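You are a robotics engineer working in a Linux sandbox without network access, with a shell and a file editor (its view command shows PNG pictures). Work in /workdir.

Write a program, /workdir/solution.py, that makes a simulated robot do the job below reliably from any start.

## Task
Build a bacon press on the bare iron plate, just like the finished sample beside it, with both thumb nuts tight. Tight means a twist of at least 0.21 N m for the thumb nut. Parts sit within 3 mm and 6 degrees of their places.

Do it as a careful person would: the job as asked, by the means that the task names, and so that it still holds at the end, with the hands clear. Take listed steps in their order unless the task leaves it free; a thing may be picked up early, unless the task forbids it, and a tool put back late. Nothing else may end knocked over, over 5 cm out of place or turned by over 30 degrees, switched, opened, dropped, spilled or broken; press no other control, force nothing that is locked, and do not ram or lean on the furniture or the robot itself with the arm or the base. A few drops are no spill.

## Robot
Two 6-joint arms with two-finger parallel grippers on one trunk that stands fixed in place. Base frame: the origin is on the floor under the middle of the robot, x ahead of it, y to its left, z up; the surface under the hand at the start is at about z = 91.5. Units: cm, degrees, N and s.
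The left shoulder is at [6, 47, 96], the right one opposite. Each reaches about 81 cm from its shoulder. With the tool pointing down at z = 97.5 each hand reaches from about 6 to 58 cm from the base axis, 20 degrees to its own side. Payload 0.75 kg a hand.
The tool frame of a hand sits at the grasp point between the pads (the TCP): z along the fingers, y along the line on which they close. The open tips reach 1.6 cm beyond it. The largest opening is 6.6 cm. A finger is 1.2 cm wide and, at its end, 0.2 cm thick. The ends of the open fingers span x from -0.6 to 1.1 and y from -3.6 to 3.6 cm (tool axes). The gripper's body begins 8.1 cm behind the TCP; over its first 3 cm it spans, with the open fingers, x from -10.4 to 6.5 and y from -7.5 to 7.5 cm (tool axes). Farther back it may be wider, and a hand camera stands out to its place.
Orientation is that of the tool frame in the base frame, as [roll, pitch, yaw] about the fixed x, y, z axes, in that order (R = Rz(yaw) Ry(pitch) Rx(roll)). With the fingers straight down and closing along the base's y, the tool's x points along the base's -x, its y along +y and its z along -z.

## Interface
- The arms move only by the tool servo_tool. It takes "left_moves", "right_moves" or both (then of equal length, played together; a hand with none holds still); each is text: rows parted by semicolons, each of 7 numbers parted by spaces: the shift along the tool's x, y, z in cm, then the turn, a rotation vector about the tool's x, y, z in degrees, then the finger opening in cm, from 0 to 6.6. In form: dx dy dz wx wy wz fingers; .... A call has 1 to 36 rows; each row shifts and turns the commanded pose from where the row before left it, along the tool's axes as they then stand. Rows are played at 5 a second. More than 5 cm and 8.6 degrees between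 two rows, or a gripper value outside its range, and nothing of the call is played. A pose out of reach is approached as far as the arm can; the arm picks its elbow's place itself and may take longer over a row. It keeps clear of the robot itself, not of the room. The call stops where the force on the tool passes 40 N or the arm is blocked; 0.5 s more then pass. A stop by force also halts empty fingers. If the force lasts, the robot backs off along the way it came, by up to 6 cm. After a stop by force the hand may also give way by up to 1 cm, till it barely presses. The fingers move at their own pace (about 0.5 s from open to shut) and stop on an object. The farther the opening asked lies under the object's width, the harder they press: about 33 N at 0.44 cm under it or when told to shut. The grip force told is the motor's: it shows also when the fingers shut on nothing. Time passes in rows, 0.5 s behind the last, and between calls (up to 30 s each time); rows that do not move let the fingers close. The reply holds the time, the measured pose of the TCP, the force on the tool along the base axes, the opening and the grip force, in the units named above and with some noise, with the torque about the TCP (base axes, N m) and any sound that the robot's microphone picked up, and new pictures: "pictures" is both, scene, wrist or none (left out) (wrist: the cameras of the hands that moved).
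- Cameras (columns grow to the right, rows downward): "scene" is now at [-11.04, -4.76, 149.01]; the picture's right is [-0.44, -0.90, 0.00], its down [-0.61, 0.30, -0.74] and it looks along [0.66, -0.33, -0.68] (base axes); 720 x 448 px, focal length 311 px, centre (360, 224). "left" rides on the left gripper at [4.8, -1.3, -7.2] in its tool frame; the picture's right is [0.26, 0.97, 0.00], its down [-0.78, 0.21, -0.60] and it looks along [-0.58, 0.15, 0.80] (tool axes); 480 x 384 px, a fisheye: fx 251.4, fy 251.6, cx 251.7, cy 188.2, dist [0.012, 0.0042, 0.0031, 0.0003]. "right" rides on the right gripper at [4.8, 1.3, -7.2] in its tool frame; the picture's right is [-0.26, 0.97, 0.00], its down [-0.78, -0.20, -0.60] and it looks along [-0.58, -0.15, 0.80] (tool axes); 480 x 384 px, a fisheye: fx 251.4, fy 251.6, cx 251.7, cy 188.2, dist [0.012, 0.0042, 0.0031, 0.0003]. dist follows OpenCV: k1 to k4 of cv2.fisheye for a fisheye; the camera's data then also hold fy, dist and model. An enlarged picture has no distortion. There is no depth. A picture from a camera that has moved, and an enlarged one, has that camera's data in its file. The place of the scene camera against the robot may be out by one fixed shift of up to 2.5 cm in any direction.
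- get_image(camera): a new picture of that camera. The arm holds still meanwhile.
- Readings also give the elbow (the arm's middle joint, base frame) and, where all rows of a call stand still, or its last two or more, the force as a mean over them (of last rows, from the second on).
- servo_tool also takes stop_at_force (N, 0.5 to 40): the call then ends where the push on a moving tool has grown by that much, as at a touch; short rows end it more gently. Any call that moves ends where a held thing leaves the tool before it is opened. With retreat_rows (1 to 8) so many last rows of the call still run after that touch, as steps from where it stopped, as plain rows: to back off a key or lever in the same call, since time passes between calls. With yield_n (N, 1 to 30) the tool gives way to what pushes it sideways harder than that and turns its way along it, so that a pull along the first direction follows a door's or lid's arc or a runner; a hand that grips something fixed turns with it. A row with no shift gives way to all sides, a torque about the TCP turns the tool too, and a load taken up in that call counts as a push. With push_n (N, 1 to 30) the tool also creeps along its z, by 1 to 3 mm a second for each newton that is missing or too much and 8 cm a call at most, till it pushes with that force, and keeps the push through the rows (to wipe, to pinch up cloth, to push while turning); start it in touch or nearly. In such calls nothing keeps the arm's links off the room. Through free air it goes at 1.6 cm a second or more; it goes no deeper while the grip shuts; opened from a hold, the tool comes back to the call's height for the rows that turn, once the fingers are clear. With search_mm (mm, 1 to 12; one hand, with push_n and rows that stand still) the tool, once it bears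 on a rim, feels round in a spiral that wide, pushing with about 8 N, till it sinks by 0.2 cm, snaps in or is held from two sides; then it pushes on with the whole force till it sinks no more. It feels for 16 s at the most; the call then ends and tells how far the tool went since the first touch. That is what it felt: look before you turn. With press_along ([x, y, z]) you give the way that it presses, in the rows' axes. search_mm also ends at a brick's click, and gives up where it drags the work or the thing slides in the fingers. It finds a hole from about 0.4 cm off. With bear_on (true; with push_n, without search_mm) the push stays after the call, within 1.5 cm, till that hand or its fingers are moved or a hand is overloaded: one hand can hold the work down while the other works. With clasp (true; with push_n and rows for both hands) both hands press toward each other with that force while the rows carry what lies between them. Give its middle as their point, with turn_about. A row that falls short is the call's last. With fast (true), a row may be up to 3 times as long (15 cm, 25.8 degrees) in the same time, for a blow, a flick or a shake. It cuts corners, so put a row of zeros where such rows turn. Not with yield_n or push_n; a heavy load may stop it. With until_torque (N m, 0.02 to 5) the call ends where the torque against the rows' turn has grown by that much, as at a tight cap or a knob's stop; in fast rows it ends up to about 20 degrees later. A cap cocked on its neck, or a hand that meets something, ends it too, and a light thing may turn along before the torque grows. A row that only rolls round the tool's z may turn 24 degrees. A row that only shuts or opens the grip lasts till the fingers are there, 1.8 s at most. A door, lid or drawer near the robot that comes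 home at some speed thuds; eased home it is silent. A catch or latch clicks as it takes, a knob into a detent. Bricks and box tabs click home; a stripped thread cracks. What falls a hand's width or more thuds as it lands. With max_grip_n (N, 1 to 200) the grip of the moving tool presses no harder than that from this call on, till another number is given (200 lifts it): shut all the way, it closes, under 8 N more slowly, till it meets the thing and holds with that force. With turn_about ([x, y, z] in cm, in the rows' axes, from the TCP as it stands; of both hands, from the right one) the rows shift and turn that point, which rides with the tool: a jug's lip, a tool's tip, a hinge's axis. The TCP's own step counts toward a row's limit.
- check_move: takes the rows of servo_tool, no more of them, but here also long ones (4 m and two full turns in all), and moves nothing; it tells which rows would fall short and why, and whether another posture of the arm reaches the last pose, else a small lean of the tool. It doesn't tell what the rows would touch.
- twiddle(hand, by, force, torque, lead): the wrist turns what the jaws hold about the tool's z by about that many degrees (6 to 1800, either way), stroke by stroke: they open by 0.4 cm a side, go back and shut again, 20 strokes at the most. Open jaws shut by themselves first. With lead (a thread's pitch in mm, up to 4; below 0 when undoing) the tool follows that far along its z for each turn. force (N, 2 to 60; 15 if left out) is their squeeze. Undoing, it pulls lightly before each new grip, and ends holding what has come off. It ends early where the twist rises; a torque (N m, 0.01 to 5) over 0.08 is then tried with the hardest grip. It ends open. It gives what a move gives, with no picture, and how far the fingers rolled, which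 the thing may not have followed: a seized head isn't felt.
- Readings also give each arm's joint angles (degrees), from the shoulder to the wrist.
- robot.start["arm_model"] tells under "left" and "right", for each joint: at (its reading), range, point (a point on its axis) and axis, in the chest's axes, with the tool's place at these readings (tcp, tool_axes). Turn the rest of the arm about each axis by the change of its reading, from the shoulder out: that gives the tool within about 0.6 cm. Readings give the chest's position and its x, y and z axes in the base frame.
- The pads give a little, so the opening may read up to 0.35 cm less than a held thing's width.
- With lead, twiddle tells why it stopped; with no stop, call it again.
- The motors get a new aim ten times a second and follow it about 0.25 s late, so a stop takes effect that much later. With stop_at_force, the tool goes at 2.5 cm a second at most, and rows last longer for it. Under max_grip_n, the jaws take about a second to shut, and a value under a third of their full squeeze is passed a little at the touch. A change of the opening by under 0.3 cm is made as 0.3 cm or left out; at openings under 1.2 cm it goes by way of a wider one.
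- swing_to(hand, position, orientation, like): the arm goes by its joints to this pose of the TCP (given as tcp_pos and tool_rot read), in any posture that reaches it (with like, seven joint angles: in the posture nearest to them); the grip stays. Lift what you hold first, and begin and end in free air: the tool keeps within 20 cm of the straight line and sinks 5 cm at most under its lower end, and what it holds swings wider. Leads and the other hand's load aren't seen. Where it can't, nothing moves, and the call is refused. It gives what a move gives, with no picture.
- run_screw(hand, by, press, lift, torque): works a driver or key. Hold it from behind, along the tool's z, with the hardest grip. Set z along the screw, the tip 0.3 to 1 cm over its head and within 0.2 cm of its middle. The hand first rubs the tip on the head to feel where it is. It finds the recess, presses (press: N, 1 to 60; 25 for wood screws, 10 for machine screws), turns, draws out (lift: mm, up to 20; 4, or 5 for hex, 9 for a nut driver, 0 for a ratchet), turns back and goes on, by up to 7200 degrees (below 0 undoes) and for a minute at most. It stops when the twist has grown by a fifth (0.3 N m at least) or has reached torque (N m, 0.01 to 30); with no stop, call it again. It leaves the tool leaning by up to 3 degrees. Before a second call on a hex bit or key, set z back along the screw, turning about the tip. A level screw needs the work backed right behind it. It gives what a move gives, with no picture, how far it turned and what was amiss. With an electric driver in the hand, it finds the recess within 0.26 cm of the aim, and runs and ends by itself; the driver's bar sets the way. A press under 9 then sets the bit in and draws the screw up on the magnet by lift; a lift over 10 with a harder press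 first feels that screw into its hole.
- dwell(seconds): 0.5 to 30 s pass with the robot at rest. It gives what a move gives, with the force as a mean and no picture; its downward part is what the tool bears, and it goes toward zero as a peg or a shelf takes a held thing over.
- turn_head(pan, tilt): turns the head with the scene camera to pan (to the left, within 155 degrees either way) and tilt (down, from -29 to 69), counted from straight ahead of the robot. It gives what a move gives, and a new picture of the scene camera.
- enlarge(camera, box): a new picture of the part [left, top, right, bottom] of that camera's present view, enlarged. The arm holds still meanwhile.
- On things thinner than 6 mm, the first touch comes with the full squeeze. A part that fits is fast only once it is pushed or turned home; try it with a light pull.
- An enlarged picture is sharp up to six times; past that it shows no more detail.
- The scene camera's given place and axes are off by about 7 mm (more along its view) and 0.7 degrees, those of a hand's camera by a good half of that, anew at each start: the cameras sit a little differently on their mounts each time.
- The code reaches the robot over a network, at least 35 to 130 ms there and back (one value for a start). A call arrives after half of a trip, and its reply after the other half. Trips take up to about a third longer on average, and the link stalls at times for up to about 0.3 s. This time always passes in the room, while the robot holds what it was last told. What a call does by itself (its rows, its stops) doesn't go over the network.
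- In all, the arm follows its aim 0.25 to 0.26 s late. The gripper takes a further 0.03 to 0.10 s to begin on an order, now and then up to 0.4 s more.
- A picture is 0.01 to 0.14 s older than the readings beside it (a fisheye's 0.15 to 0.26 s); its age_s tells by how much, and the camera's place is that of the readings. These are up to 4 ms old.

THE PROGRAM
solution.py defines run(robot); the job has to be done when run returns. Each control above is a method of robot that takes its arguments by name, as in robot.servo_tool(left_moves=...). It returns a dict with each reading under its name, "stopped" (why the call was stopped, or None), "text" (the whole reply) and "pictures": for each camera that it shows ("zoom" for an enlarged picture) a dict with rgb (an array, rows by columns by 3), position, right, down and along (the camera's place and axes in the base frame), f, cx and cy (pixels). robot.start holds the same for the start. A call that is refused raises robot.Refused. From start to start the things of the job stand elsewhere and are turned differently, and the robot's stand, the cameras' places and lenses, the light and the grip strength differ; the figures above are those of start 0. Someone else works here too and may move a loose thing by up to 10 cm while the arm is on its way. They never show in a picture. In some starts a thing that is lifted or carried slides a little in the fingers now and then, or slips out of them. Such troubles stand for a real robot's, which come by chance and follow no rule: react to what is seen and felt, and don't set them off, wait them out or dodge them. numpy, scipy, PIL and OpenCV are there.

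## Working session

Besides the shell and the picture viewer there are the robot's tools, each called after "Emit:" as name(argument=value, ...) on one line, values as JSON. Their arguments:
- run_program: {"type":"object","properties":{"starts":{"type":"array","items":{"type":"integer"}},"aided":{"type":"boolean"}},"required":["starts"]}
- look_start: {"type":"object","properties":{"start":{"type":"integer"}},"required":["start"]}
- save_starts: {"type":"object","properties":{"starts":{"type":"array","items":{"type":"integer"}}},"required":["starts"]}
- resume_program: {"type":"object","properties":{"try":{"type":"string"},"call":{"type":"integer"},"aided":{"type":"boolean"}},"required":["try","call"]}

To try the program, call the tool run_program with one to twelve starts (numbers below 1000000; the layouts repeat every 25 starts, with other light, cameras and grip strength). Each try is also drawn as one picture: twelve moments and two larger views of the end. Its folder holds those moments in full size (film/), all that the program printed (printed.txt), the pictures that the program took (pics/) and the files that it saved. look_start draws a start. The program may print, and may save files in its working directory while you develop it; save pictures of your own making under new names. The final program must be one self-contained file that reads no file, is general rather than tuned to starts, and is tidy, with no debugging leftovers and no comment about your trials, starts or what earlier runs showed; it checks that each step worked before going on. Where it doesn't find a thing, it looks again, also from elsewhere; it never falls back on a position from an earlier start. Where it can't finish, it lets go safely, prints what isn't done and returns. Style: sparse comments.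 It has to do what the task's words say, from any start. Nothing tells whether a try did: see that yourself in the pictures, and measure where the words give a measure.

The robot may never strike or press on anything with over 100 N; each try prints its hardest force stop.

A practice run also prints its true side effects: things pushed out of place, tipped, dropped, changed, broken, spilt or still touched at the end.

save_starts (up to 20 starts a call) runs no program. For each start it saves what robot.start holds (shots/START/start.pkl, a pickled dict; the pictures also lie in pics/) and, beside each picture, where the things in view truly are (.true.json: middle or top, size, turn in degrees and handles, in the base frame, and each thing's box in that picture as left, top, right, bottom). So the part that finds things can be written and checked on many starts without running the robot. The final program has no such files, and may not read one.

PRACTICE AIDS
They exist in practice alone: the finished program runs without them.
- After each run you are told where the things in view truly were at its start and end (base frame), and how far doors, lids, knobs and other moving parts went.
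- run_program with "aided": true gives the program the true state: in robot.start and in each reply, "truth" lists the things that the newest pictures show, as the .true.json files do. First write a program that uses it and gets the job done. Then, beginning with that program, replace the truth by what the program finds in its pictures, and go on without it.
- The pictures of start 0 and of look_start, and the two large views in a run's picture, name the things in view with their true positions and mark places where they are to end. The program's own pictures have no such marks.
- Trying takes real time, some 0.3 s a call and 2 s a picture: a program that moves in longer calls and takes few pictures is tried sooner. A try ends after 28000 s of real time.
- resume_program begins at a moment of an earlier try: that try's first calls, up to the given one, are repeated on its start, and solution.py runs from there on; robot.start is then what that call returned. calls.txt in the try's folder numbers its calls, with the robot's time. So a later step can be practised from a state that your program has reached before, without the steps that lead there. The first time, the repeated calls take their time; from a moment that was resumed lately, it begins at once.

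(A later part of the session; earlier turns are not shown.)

View /workdir/runs/037_start149/film.png

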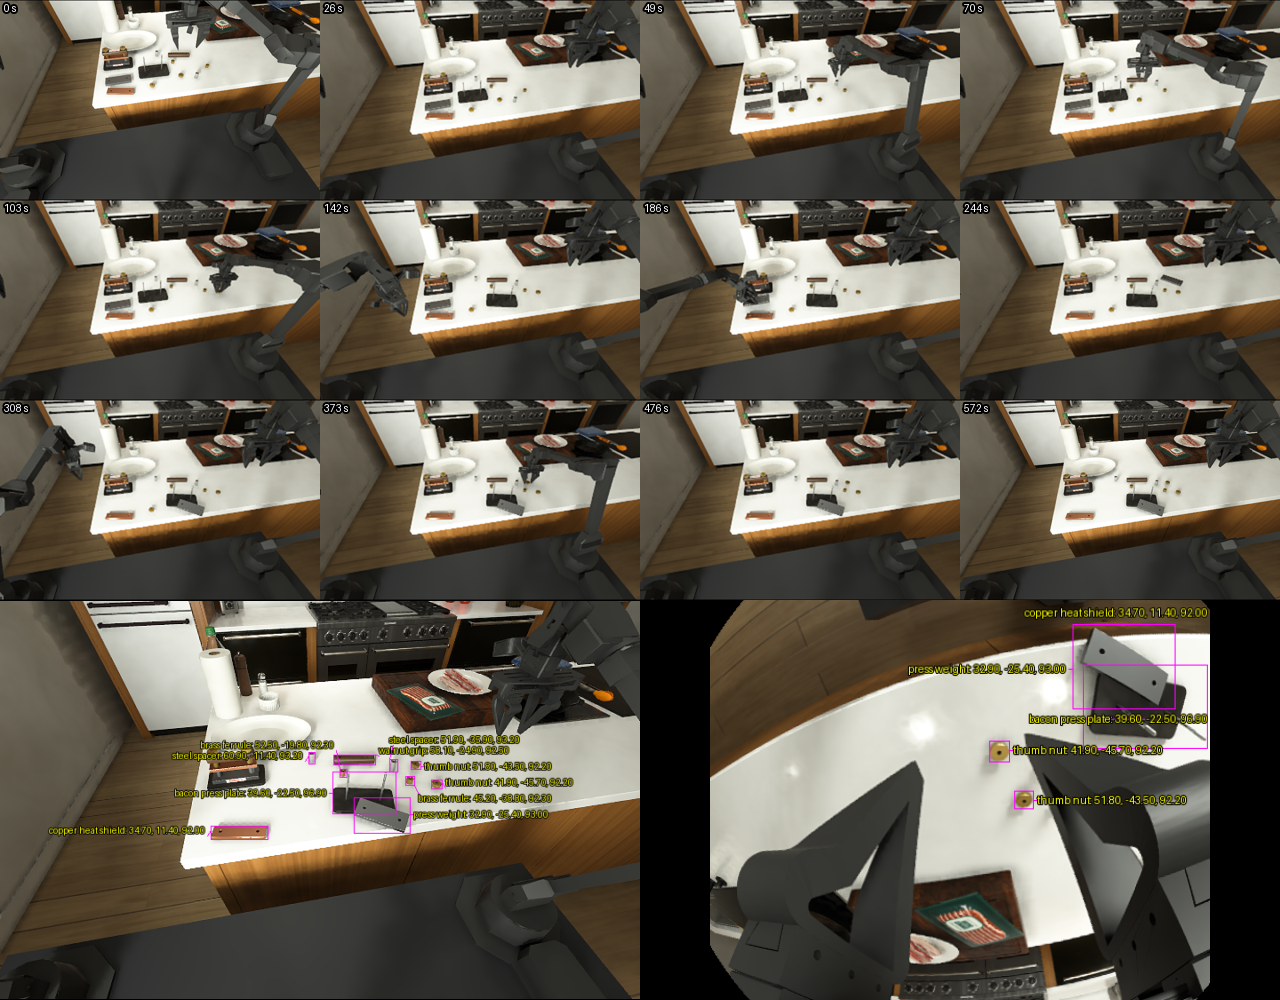

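View /workdir/runs/037_start155/film.png

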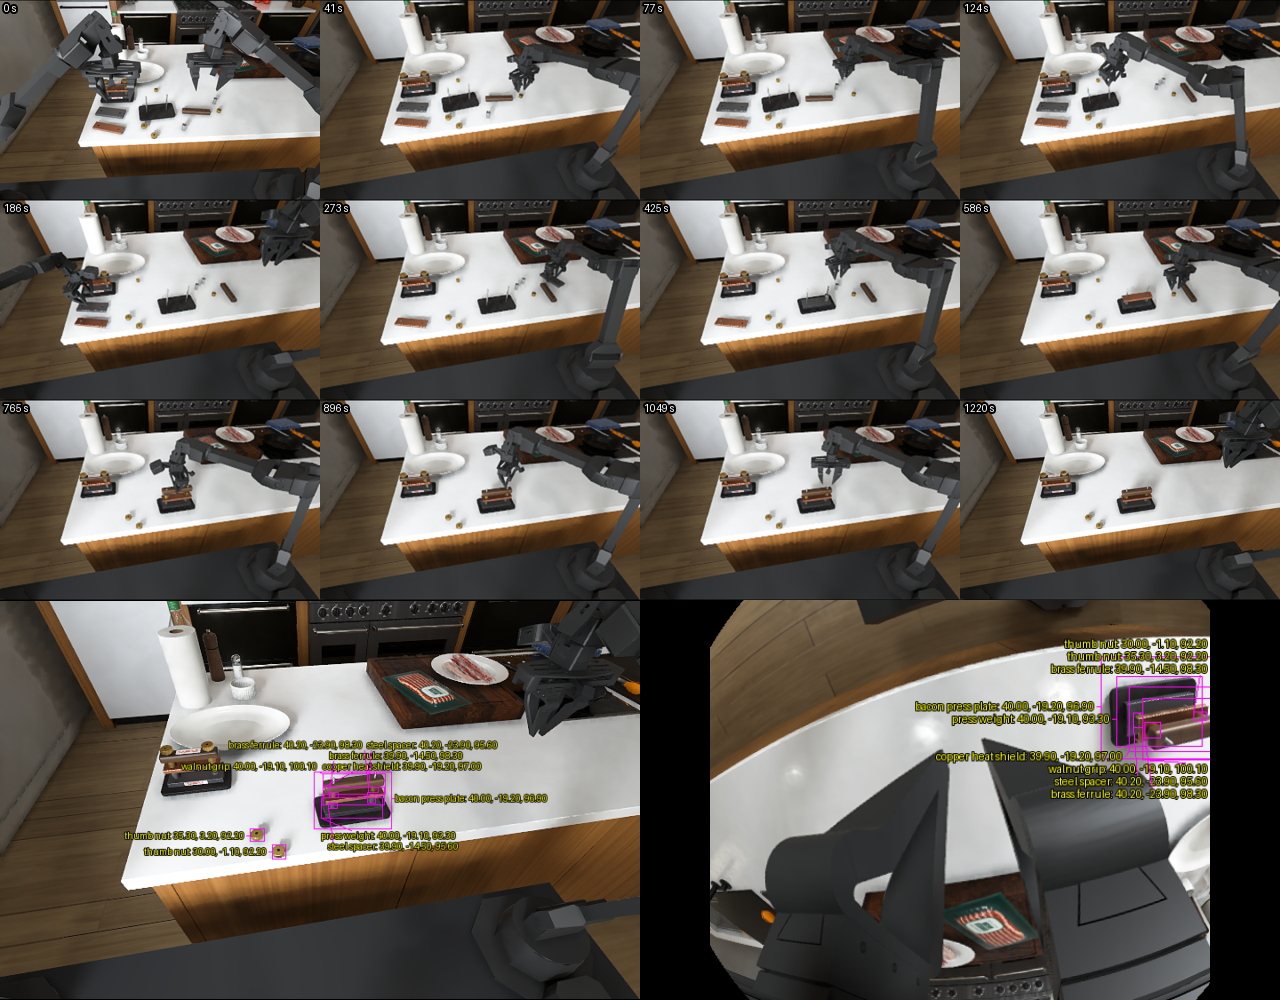

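View /workdir/runs/037_start157/film.png

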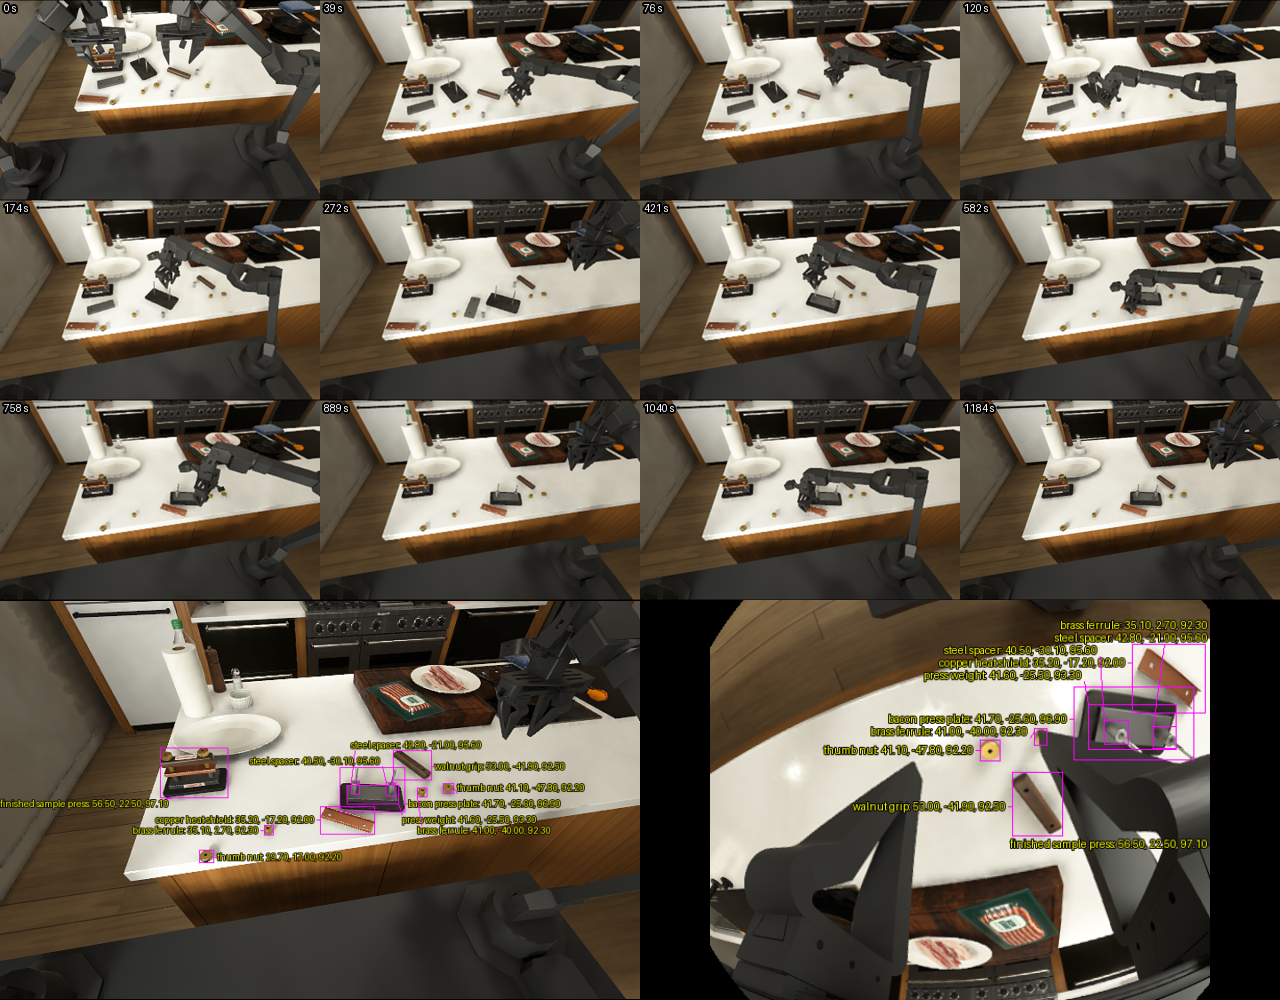

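View /workdir/runs/037_start158/film.png

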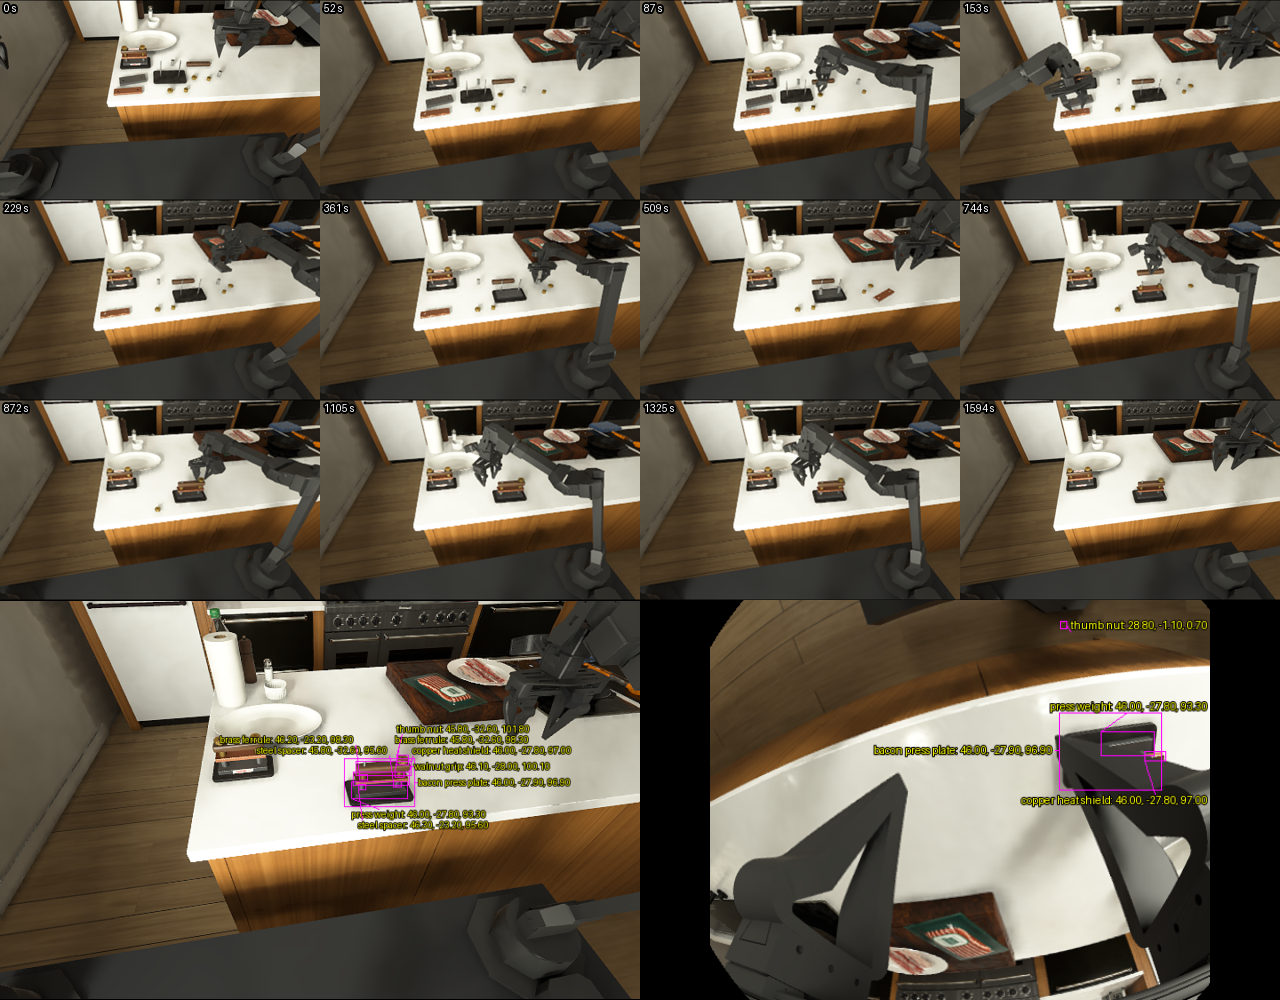

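```bash
cd /workdir && sed -n 500,1165p solution.py | cut -c1-140 | head -420
```

```text
STICKING = np.array([[-0.12, 0, -0.3, -0.12, -0.35, -0.15], [0.12, 0.15, 0.65, 0.12, 0.15, 0.15]]) * DEG
SAG = 0.048 * DEG  # what the shoulder needs on top of that to lift the arm, for each cm of reach
SPARED = np.array([0, 0.6, 0, 0.3, 0, 0]) * DEG  # smaller moves of these joints are left to the others
LADEN = np.array([[0, 0, -0.6, 0, 0, 0], [0, -0.15, -0.7, 0, 0, 0]]) * DEG  # more lead for carrying the weight
# Elbow angles, without and with the weight: near full stretch the joints' friction reads as a large force.
STRAIGHTEST, AT_EASE, STRAINED, STRAINED_IN_HASTE = np.array([[38, 43], [51, 67], [34, 56], [44, 78]]) * DEG
LEVERAGE = 95.0  # the tool's reach plus twice the elbow's: beyond this the shoulder is too weak to raise the weight


def about_y(a):
    return np.array([[np.cos(a), 0, np.sin(a)], [0, 1, 0], [-np.sin(a), 0, np.cos(a)]])


def about_z(a):
    return np.array([[np.cos(a), -np.sin(a), 0], [np.sin(a), np.cos(a), 0], [0, 0, 1]])


class Arm:
    """One arm. q is what the motors read, order is what they were told, locate() is where the tool truly is."""

    def __init__(self, robot, side, belief):
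        self.robot, self.side, self.belief = robot, side, belief
        start, model = robot.start, robot.start['arm_model'][side]
        points, angles = np.array(model['point']), np.array(model['at']) * DEG
        self.shoulder = points[1] + start['chest position']
        upper = about_z(-heading(points[5] - points[1])) @ (points[3] - points[1])
        self.bend = np.arctan2(upper[0], upper[2]) - angles[1]
        links = upper, points[5] - points[3], model['tcp'] - points[5]
        self.upper, self.fore, self.hand = np.linalg.norm(links, axis=1)
        self.ends = (np.array(model['range'])[JOINTS] + [1.5, -1.5]) * DEG
        self.limits = self.ends + np.array([3.5, -3.5]) * DEG
        self.limits[2:5] = [STRAIGHTEST[0], self.limits[2, 1]], [-80 * DEG, 80 * DEG], [20 * DEG, self.limits[4, 1]]
        self.read(start)
        self.order, self.opening = self.q.copy(), min(self.width, 6.6)
        self.learnt = np.zeros((2, 6))
        self.held = self.origin = None
        self.home = pose(self.shoulder + [24, 0, 23], facing(0))

        self.lens = View(start['pictures'][side])
        self.mount, self.offsets, self.base = ((side, name) for name in ('mount', 'offsets', 'base'))
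        self.told_mount = inv(self.forward(self.q)) @ camera_pose(start['pictures'][side])
        belief.reset(self.mount, self.told_mount, [0.4] * 3 + [0.3 * DEG] * 3)
        belief.reset(self.base, pose(), [0.2, 0.2, 0.3] + [0.05 * DEG] * 3)
        self.forget()

    def forget(self):
        """Gives up what was learnt about the errors of the joints."""
        self.belief.reset(self.offsets, np.zeros(6), np.array([1, 1, 1, 2.5, 2.5, 3]) * DEG)
        self.calibrated, self.misses = False, 0

    def forward(self, q):
        turn, fore = about_z(q[0]), about_y(q[1] + q[2])
        wrist = self.shoulder + turn @ (self.upper * about_y(q[1] + self.bend)[:, 2] + self.fore * fore[:, 2])
        R = turn @ fore @ about_z(q[3]) @ about_y(q[4]) @ about_z(q[5])
        return pose(wrist + self.hand * R[:, 2], R)

    def backward(self, T):
        w = T[:3, 3] - self.hand * T[:3, 2] - self.shoulder
        d, pitch = np.linalg.norm(w), np.arctan2(np.hypot(w[0], w[1]), w[2])
        above, below = (np.arccos(np.clip((a * a + d * d - b * b) / (2 * a * d), -1, 1))
                        for a, b in ((self.upper, self.fore), (self.fore, self.upper)))
        R = (about_z(heading(w)) @ about_y(pitch + below)).T @ T[:3, :3]
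        return np.array([heading(w), pitch - above - self.bend, above + below + self.bend,
                         heading(R[:, 2]), np.arccos(np.clip(R[2, 2], -1, 1)), np.arctan2(R[2, 1], -R[2, 0])])

    def locate(self, values=None, q=None):
        values = values or self.belief.value
        return values[self.base] @ self.forward((self.q if q is None else q) + values[self.offsets])

    def camera(self, values=None):
        return self.locate(values) @ (values or self.belief.value)[self.mount]

    def joints_for(self, T):
        return wrap(self.backward(inv(self.belief.value[self.base]) @ T) - self.belief.value[self.offsets])

    def reaches(self, T, spare=0.0, laden=False):
        q, spare = self.joints_for(T), spare * DEG * np.array([0, 0, 1, 1, 1, 2])
        within = np.all((q > self.limits[:, 0] + spare) & (q < self.limits[:, 1] - spare))
        return bool(within) and not (laden and q[2] < STRAIGHTEST[1])

    def radius(self, xy):
        return np.linalg.norm(np.asarray(xy)[..., :2] - self.shoulder[:2], axis=-1)

    def outward(self, xy):
        return heading(np.asarray(xy)[:2] - self.shoulder[:2])

    @property
    def laden(self):
        return bool(self.held) and self.held.name == 'weight'

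    @property
    def holds(self):
        return bool(self.held) and self.width > self.held.shape.width - 0.5

    def leverage(self, T):
        q = self.joints_for(T)
        return (T[:2, 3] - self.shoulder[:2]) @ unit(q[0]) + 2 * self.upper * np.sin(q[1] + self.bend)

    def raised(self, T, level, laden=False):
        """The pose lifted to a level over the table, and drawn in or straightened to ease elbow and wrist."""
        rise, load = max(0.0, TABLE + level - T[2, 3]), int(laden or self.laden)
        elbow = np.clip(self.joints_for(T)[2] + 1.5 * DEG * rise, STRAIGHTEST[load], AT_EASE[load])
        inward = -np.r_[unit(self.outward(T[:3, 3] - self.hand * T[:3, 2])), 0]
        T = shifted(T, UP * rise)
        for _ in range(300):
            q = self.joints_for(T)
            if q[4] > self.limits[4, 1]:
                T = pose(T[:3, 3], rot(np.cross(UP, inward) * DEG) @ T[:3, :3])
            elif q[2] < elbow - 1e-6 and self.radius(T[:3, 3]) > 20:
                T = shifted(T, 0.25 * inward)
            else:
                break
        return T

    def read(self, reply):
        R = Rotation.from_euler('xyz', reply[self.side + '_tool_rot'], degrees=True).as_matrix()
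        self.q = self.backward(pose(reply[self.side + '_tcp_pos'], R))
        self.width = reply[self.side + '_gripper_width']
        self.twist = -float(np.dot(reply[self.side + '_ft_torque'], R[:, 2]))

    def picture(self, box=None):
        if box is None:
            picture = self.robot.get_image(camera=self.side)['pictures'][self.side]
        else:
            picture = self.robot.enlarge(camera=self.side, box=[int(v) for v in box])['pictures']['zoom']
        self.q = self.backward(camera_pose(picture) @ inv(self.told_mount))
        return picture

    def rows_between(self, a, b):
        twist = between(self.forward(a), self.forward(b))
        rolls_only = np.allclose(a[:5], b[:5])
        if np.linalg.norm(twist[:3]) < 4.95 and np.linalg.norm(twist[3:]) < (23.9 if rolls_only else 8.5) * DEG:
            return [np.r_[twist[:3], twist[3:] / DEG, self.opening]]
        return self.rows_between(a, (a + b) / 2) + self.rows_between((a + b) / 2, b)

    def play(self, orders, **options):
        """Sends joint orders as rows. Returns why the arm stopped early, if it did."""
        orders, before = [np.clip(order, *self.ends.T) for order in orders], self.q
        rows = [row for a, b in zip([self.order] + orders, orders) for row in self.rows_between(a, b)]
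        for i in range(0, len(rows), 36):
            text = ';'.join(' '.join('%.4f' % v for v in row) for row in rows[i:i + 36])
            reply = self.robot.servo_tool(**{self.side + '_moves': text}, **options)
            self.read(reply)
            stopped = reply['stopped'] or 'out of reach' in reply['text'] and 'out of reach'
            if stopped:
                break
        stopped = stopped or np.abs(self.q - orders[-1]).max() > 9 * DEG and 'far from its aim'
        self.order = self.q if stopped else orders[-1]
        posture = np.abs(self.q - before)[:5].max()
        self.belief.loosen(self.offsets, np.full(6, 0.1 * DEG) * np.sqrt(posture))
        return stopped

    def band(self, q):
        """How far ahead each joint must be ordered to move down (first row) or up (second row)."""
        band = STICKING + self.learnt + LADEN * self.laden
        band[0, 1] -= SAG * (1.3 if self.laden else 1) * self.radius(self.forward(q)[:3, 3])
        return band

    def in_turns(self, path, least):
        """Where the elbow is straighter than least, it takes turns with the shoulder instead of working against it.

        The joint that waits is first eased the same way as the other, so that their frictions cancel in the reading."""
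        def strained(ends):
            return np.prod((ends[1] - ends[0])[1:3]) < 0 and min(ends[0][2], ends[1][2]) < least

        for hard, run in groupby(zip([self.q] + path, path), strained):
            run = list(run)
            if not hard:
                yield from (q for _, q in run)
                continue
            a, b = run[0][0], run[-1][1]
            middle = (a + b) / 2
            R, wrist = self.forward(middle)[:3, :3], pose((0, 0, -self.hand))
            middle[1:3] = np.minimum(a, b)[1:3] - 1.5 * DEG
            corner = self.backward(pose((self.forward(middle) @ wrist)[:3, 3], R) @ inv(wrist))
            for start, end in ((a, corner), (corner, b)):
                start = np.where(np.arange(6) == 1 + np.abs(end - start)[1:3].argmin(), end, start)
                yield from (start + (end - start) * np.sin(t) ** 2 for t in np.linspace(0, np.pi / 2, len(run) + 3)[1:])
                yield end

    def follow(self, path, learn=True, press=False, quick=False):
        """Goes through joint positions, ordering each joint as far ahead as its friction needs."""
        lead, way, run = self.order - self.q, np.zeros(6, int), np.zeros(6)
        orders, last = [], self.q
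        for q in self.in_turns(path, (STRAINED_IN_HASTE if quick else STRAINED)[int(self.laden)]):
            moves = np.abs(q - last) > 0.03 * DEG
            turn = np.where(moves, np.sign(q - last), way).astype(int)
            run = np.where(turn == way, run, 0) + np.where(moves, np.abs(q - last), 0)
            way, last = turn, np.where(moves, q, last)
            lead = np.where(way == 0, lead, self.band(q)[(way + 1) // 2, range(6)])
            if press:
                lead[1] = max(lead[1], self.band(q)[:, 1].mean())
            orders.append(q + lead)
        stopped = self.play(orders + orders[-1:])
        if stopped:
            raise Setback('the %s arm stopped (%s)' % (self.side, stopped))
        if learn:
            miss = np.clip(path[-1] - self.q, -1.5 * DEG, 1.5 * DEG) * (way != 0)
            self.learnt += 0.5 * miss * np.where(np.array([way < 0, way > 0]), 1, 0.7 * (run > 1.5 * DEG))
            middle, spread = self.learnt.mean(0), np.diff(self.learnt, axis=0) / 2
            spread = np.clip(spread, *np.outer([-0.1, 0.3], [1, 3, 2, 1, 1, 1]) * DEG)
            self.learnt = middle + np.array([[-1], [1]]) * spread

    def pace(self, a, b, stride):
        """Joint positions on the way from a to b, about a stride of the tool apart."""
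        poses = [self.forward(a + (b - a) * t) for t in np.linspace(0, 1, 7)]
        steps = np.array([between(A, B) for A, B in zip(poses, poses[1:])])
        count = 6 * max(np.linalg.norm(steps[:, :3], axis=1).max() / stride,
                        np.linalg.norm(steps[:, 3:], axis=1).max() / (7.5 * DEG))
        return list(np.linspace(a, b, int(np.ceil(count - 0.02)) + 1)[1:])

    def slide(self, T, stride=1.5, **options):
        """Moves the tool in a straight line."""
        A = self.locate()
        twist = between(A, T)
        count = int(max(1, np.ceil(np.linalg.norm(twist[:3]) / stride), np.ceil(np.linalg.norm(twist[3:]) / (6 * DEG))))
        poses = [A @ step(twist * t) for t in np.linspace(0, 1, count + 1)[1:]]
        if not self.reaches(T, -3):
            raise Setback('a move is out of the %s arm\'s reach' % self.side)
        self.follow([self.joints_for(P) for P in poses], **options)

    def lift(self, rise, stride=1.5):
        """Goes straight up, or up and inward where the arm is too short for that."""
        T = shifted(self.locate(), rise * UP)
        if self.reaches(T, -3, self.laden):
            self.slide(T, stride)
        else:
            T = self.raised(self.locate(), T[2, 3] - TABLE)
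            self.follow(self.pace(self.q, self.joints_for(T), stride), quick=True)

    def inch(self, T, point):
        """A short, exact move. Returns by how much the given point of the tool misses its place."""
        q = self.joints_for(T)
        spared = np.abs(q - self.q) < SPARED
        at = pose(point)
        J = np.stack([between(T @ at, self.locate(q=q + e) @ at) for e in 1e-4 * np.eye(6)], 1) / 1e-4
        J = J / np.array([0.02, 0.02, 0.04, 0.5 * DEG, 0.5 * DEG, 0.15 * DEG])[:, None]
        q[~spared] += np.linalg.lstsq(J[:, ~spared], J[:, spared] @ (q - self.q)[spared], rcond=None)[0]
        q[spared] = self.q[spared]
        self.follow(self.pace(self.q, q, 0.4) or [q])
        return apply(self.locate(), point) - apply(T, point)

    def settle(self, T, point, across, along=0.25):
        """Inches up to T. Returns how far too high the point stays, as when the hand stands on something."""
        learnt, blocked = self.learnt.copy(), np.inf
        for _ in range(4):
            miss = self.inch(T, point)
            if np.hypot(*miss[:2]) < across and abs(miss[2]) < along or miss[2] > blocked:
                break
            blocked = max(0.45, miss[2] - 0.05)
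        if miss[2] > along:
            self.learnt = learnt
            self.relax()
        return miss[2]

    def roll(self, angle, stride, **options):
        """Turns the last joint alone. Returns why it stopped early, if it did."""
        angles = np.linspace(self.order[5], angle, int(np.ceil(abs(angle - self.order[5]) / stride)) + 1)[1:]
        return self.play([np.r_[self.order[:5], a] for a in angles], **options)

    def relax(self):
        """Takes the strain off the joints, so that the arm stays put when it lets go."""
        order = self.q + self.band(self.q).mean(0)
        self.play([order, order])

    def grip(self, opening, **options):
        self.opening = opening
        self.play([self.order], **options)


# ---------------------------------------------------------------- the view from the head

WORK_LOW, WORK_HIGH = np.array([24.0, -68.0]), np.array([69.0, 38.0])
# Brightness against the table top, and the log ratios of red to green and of green to blue.
COLOURS = {'plate': (0.17, 0.05, 0.06), 'sample': (0.17, 0.05, 0.06), 'weight': (0.35, 0.02, 0.01),
           'shield': (0.41, 0.47, 0.36), 'grip': (0.33, 0.25, 0.23), 'spacer': (0.7, 0.0, 0.0),
           'ferrule': (0.5, 0.2, 0.62), 'nut': (0.46, 0.21, 0.66), 'table': (0.95, 0.0, 0.0)}


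def bearings(kind):
    """The yaws at which a small part has to be tried."""
    return [0.0] if SHAPES[kind].round else np.arange(0, 360 if kind == 'lying nut' else 180, 30) * DEG


def unlikely(kind):
    """The handicap for taking a bar to stand on its edge, which looks much like lying flat."""
    return 0.07 * (kind.startswith('lying') and not SHAPES[kind].small)


def stitched(tiles, f, low, high):
    """One picture, with the table top equally bright all over, from enlarged parts of one view."""
    size = np.ceil((high - low) * f).astype(int)
    rays = low + (lattice((0, 0), size - 1, 1).reshape(*size, 2).swapaxes(0, 1) + 0.5) / f
    total, weights = np.zeros((*size[::-1], 3), np.float32), np.full((*size[::-1], 1), 1e-6, np.float32)
    for tile in tiles:
        view = View(tile)
        U = view.centre + view.f * rays
        rgb = view.sample(view.rgb, U).astype(np.float32)
        weight = np.clip(np.minimum(U, view.size - 1 - U).min(-1, keepdims=True), 0, 30).astype(np.float32)
        shared = (weight[..., 0] > 0) & (weights[..., 0] > 1)
        gain = (total / weights)[shared].sum() / rgb[shared].sum() if shared.any() else 1.0
        total += gain * rgb * weight
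        weights += weight
    rgb = total / weights
    grey = rgb.min(2)
    white = np.median(rgb[grey > 0.8 * np.percentile(grey, 90)], axis=0)
    return {'rgb': rgb * (200 / white), 'f': f, 'cx': -low[0] * f, 'cy': -low[1] * f}


class Overview(View):
    """The stitched picture of the work area, and the search for things in it."""

    def __init__(self, picture, camera):
        super().__init__(picture)
        self.camera = camera
        logs = np.log((cv2.GaussianBlur(self.rgb, (0, 0), 1.0) + 2) / 200)
        self.colour = np.dstack([np.log(np.exp(logs).mean(2)), -np.diff(logs, axis=2)])
        self.bare = cv2.morphologyEx((self.likeness('table') > 0.3).astype(np.uint8), cv2.MORPH_OPEN, np.ones((5, 5)))
        _, labels, stats, _ = cv2.connectedComponentsWithStats(self.bare)
        top = (labels == 1 + stats[1:, cv2.CC_STAT_AREA].argmax()).astype(np.uint8)
        self.table = cv2.fillConvexPoly(np.zeros_like(top), cv2.convexHull(cv2.findNonZero(top)), 1)
        self.claimed = np.zeros(top.shape, bool)

    @property
    def unclaimed(self):
        return (self.table > 0) & ~self.claimed

    def likeness(self, kind):
        if kind not in self.maps:
            bright, red, blue = COLOURS[kind.split()[-1]]
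            off = (self.colour - [np.log(bright), red, blue]) / [0.27, 0.07 + 0.1 * red, 0.07 + 0.15 * blue]
            self.maps[kind] = np.exp(-0.5 * (off ** 2).sum(2)).astype(np.float32)
        return self.maps[kind]

    def at(self, image, X):
        U = self.pixels(apply(inv(self.camera()), X))
        return self.sample(image, U.reshape(len(X), -1, 2)).reshape(U.shape[:-1]) * self.inside(U, 0)

    def on_table(self, X):
        """Whether points lie on the top; the table's front face looks the same, hence the second test."""
        return (self.at(self.table, X) > 0) & (self.at(self.table, X - 3.5 * UP) > 0)

    def solids(self, blocks, T):
        return [apply(inv(self.camera()) @ T, block.solid) for block in blocks]

    def claim(self, shape, T):
        self.claimed |= self.cover(self.solids(shape.blocks, T), 2)

    def fit(self, kind, shape, T, sigma):
        """The sighting of a shape near the pose T, with its place in the room and its merit."""
        hidden = self.cover(self.solids(shape.stack, T)) | self.claimed
        found = Sighting(self, shape, inv(self.camera()) @ T, np.diag(sigma ** 2), lambda X, pixels: hidden[pixels])
        found.kind, found.place = kind, self.camera() @ found.T
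        face = self.cover([apply(found.T, shape.solids[0])], 0) & ~hidden
        colour = self.likeness(kind)[face].mean() if face.any() else 0.0
        found.merit = found.score * min(1.0, colour / 0.35, found.seen / 0.45) - unlikely(kind)
        return found

    def find_long(self, kind, shape, level):
        """The best sighting of a bar or a plate: a patch of its colour first, then its edges."""
        cell = 1 / 3
        grid = lattice(WORK_LOW, WORK_HIGH, cell)
        grid = np.c_[grid, np.full(len(grid), level + 0.7 * shape.height)].reshape(len(np.unique(grid[:, 0])), -1, 3)
        patch = self.at(self.likeness(kind) * self.unclaimed, grid).astype(np.float32)
        near = lattice((-12, -12), (12, 12), cell).reshape(73, 73, 2)
        half = shape.length / 2, max(shape.width, shape.height) / 2
        yaws, answers = np.arange(0, 180, 7.5) * DEG, []
        for yaw in yaws:
            beyond = (np.abs(near @ about_z(yaw)[:2, :2]) - half).max(2)
            inner, band = beyond < 0, (beyond > 0.8) & (beyond < 2)
            answers.append(cv2.filter2D(patch, -1, inner / inner.sum() - 0.7 * band / band.sum(),
                                        borderType=cv2.BORDER_CONSTANT))
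        answers, fits = np.array(answers), []
        for _ in range(1 if kind == 'plate' else 2):
            k, i, j = np.unravel_index(answers.argmax(), answers.shape)
            fits.append(self.fit(kind, shape, flat(grid[i, j], yaws[k], level), on_top(1.0, 5)))
            answers[:, np.linalg.norm(grid - grid[i, j], axis=2) < 5] = -1
        return max(fits, key=lambda fit: fit.merit)

    def specks(self):
        """Rays to small things that nothing known accounts for."""
        grey = np.float32(self.tone.min(2))
        gx, gy = (cv2.Sobel(grey, -1, *d, scale=1 / 8) * self.unclaimed for d in ((1, 0), (0, 1)))
        size = np.sqrt(gx ** 2 + gy ** 2) + 4
        xx, xy, yy = (cv2.GaussianBlur(a * b / size ** 2, (0, 0), 10) for a, b in ((gx, gx), (gx, gy), (gy, gy)))
        corner = (xx + yy) / 2 - np.hypot((xx - yy) / 2, xy)
        v, u = np.nonzero((corner == cv2.dilate(corner, np.ones((15, 15)))) & (corner > 0.006) & self.unclaimed)
        order = np.argsort(-corner[v, u])[:25]
        return self.rays(np.c_[u, v][order]) @ self.camera()[:3, :3].T

    def find_small(self, kinds, level):
        """Sightings of small parts, the best first and none on top of another."""
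        fits, eye = [], self.camera()[:3, 3]
        for ray in self.specks():
            for kind in kinds:
                shape = SHAPES[kind]
                xy = (eye + ray * (level + 0.7 * shape.height - eye[2]) / ray[2])[:2]
                if np.all((xy > WORK_LOW - 6) & (xy < WORK_HIGH + 3)):
                    doubt = on_top(0.8, 0 if shape.round else 12)
                    fits += [self.fit(kind, shape, flat(xy, yaw, level), doubt) for yaw in bearings(kind)]
        best = []
        for fit in sorted(fits, key=lambda fit: -fit.merit):
            if fit.merit > 0.42 and all(np.linalg.norm((fit.place - other.place)[:2, 3]) > 1.8 for other in best):
                best.append(fit)
        return best


# ---------------------------------------------------------------- keeping track of things

# The stack as on the sample, from below: part, place along the plate, height of its underside.
STEPS = [('weight', 0, 1.2), ('spacer', -STUD_X, 2.4), ('spacer', STUD_X, 2.4), ('shield', 0, 5.1),
         ('ferrule', -STUD_X, 6.1), ('ferrule', STUD_X, 6.1), ('grip', 0, 7.7),
         ('nut', -STUD_X, 9.7), ('nut', STUD_X, 9.7)]
ASKEW = np.array([0, 0, 0.25, 4 * DEG, 4 * DEG, 0])  # more doubt about a propped part


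def doubt(T, across, along, turn):
    """The covariance that remains for a pose T in a camera, however well its edges fit."""
    ray = T[:3, :3].T @ T[:3, 3] / np.linalg.norm(T[:3, 3])
    floor = np.diag([across ** 2] * 3 + [(turn * DEG) ** 2] * 3)
```

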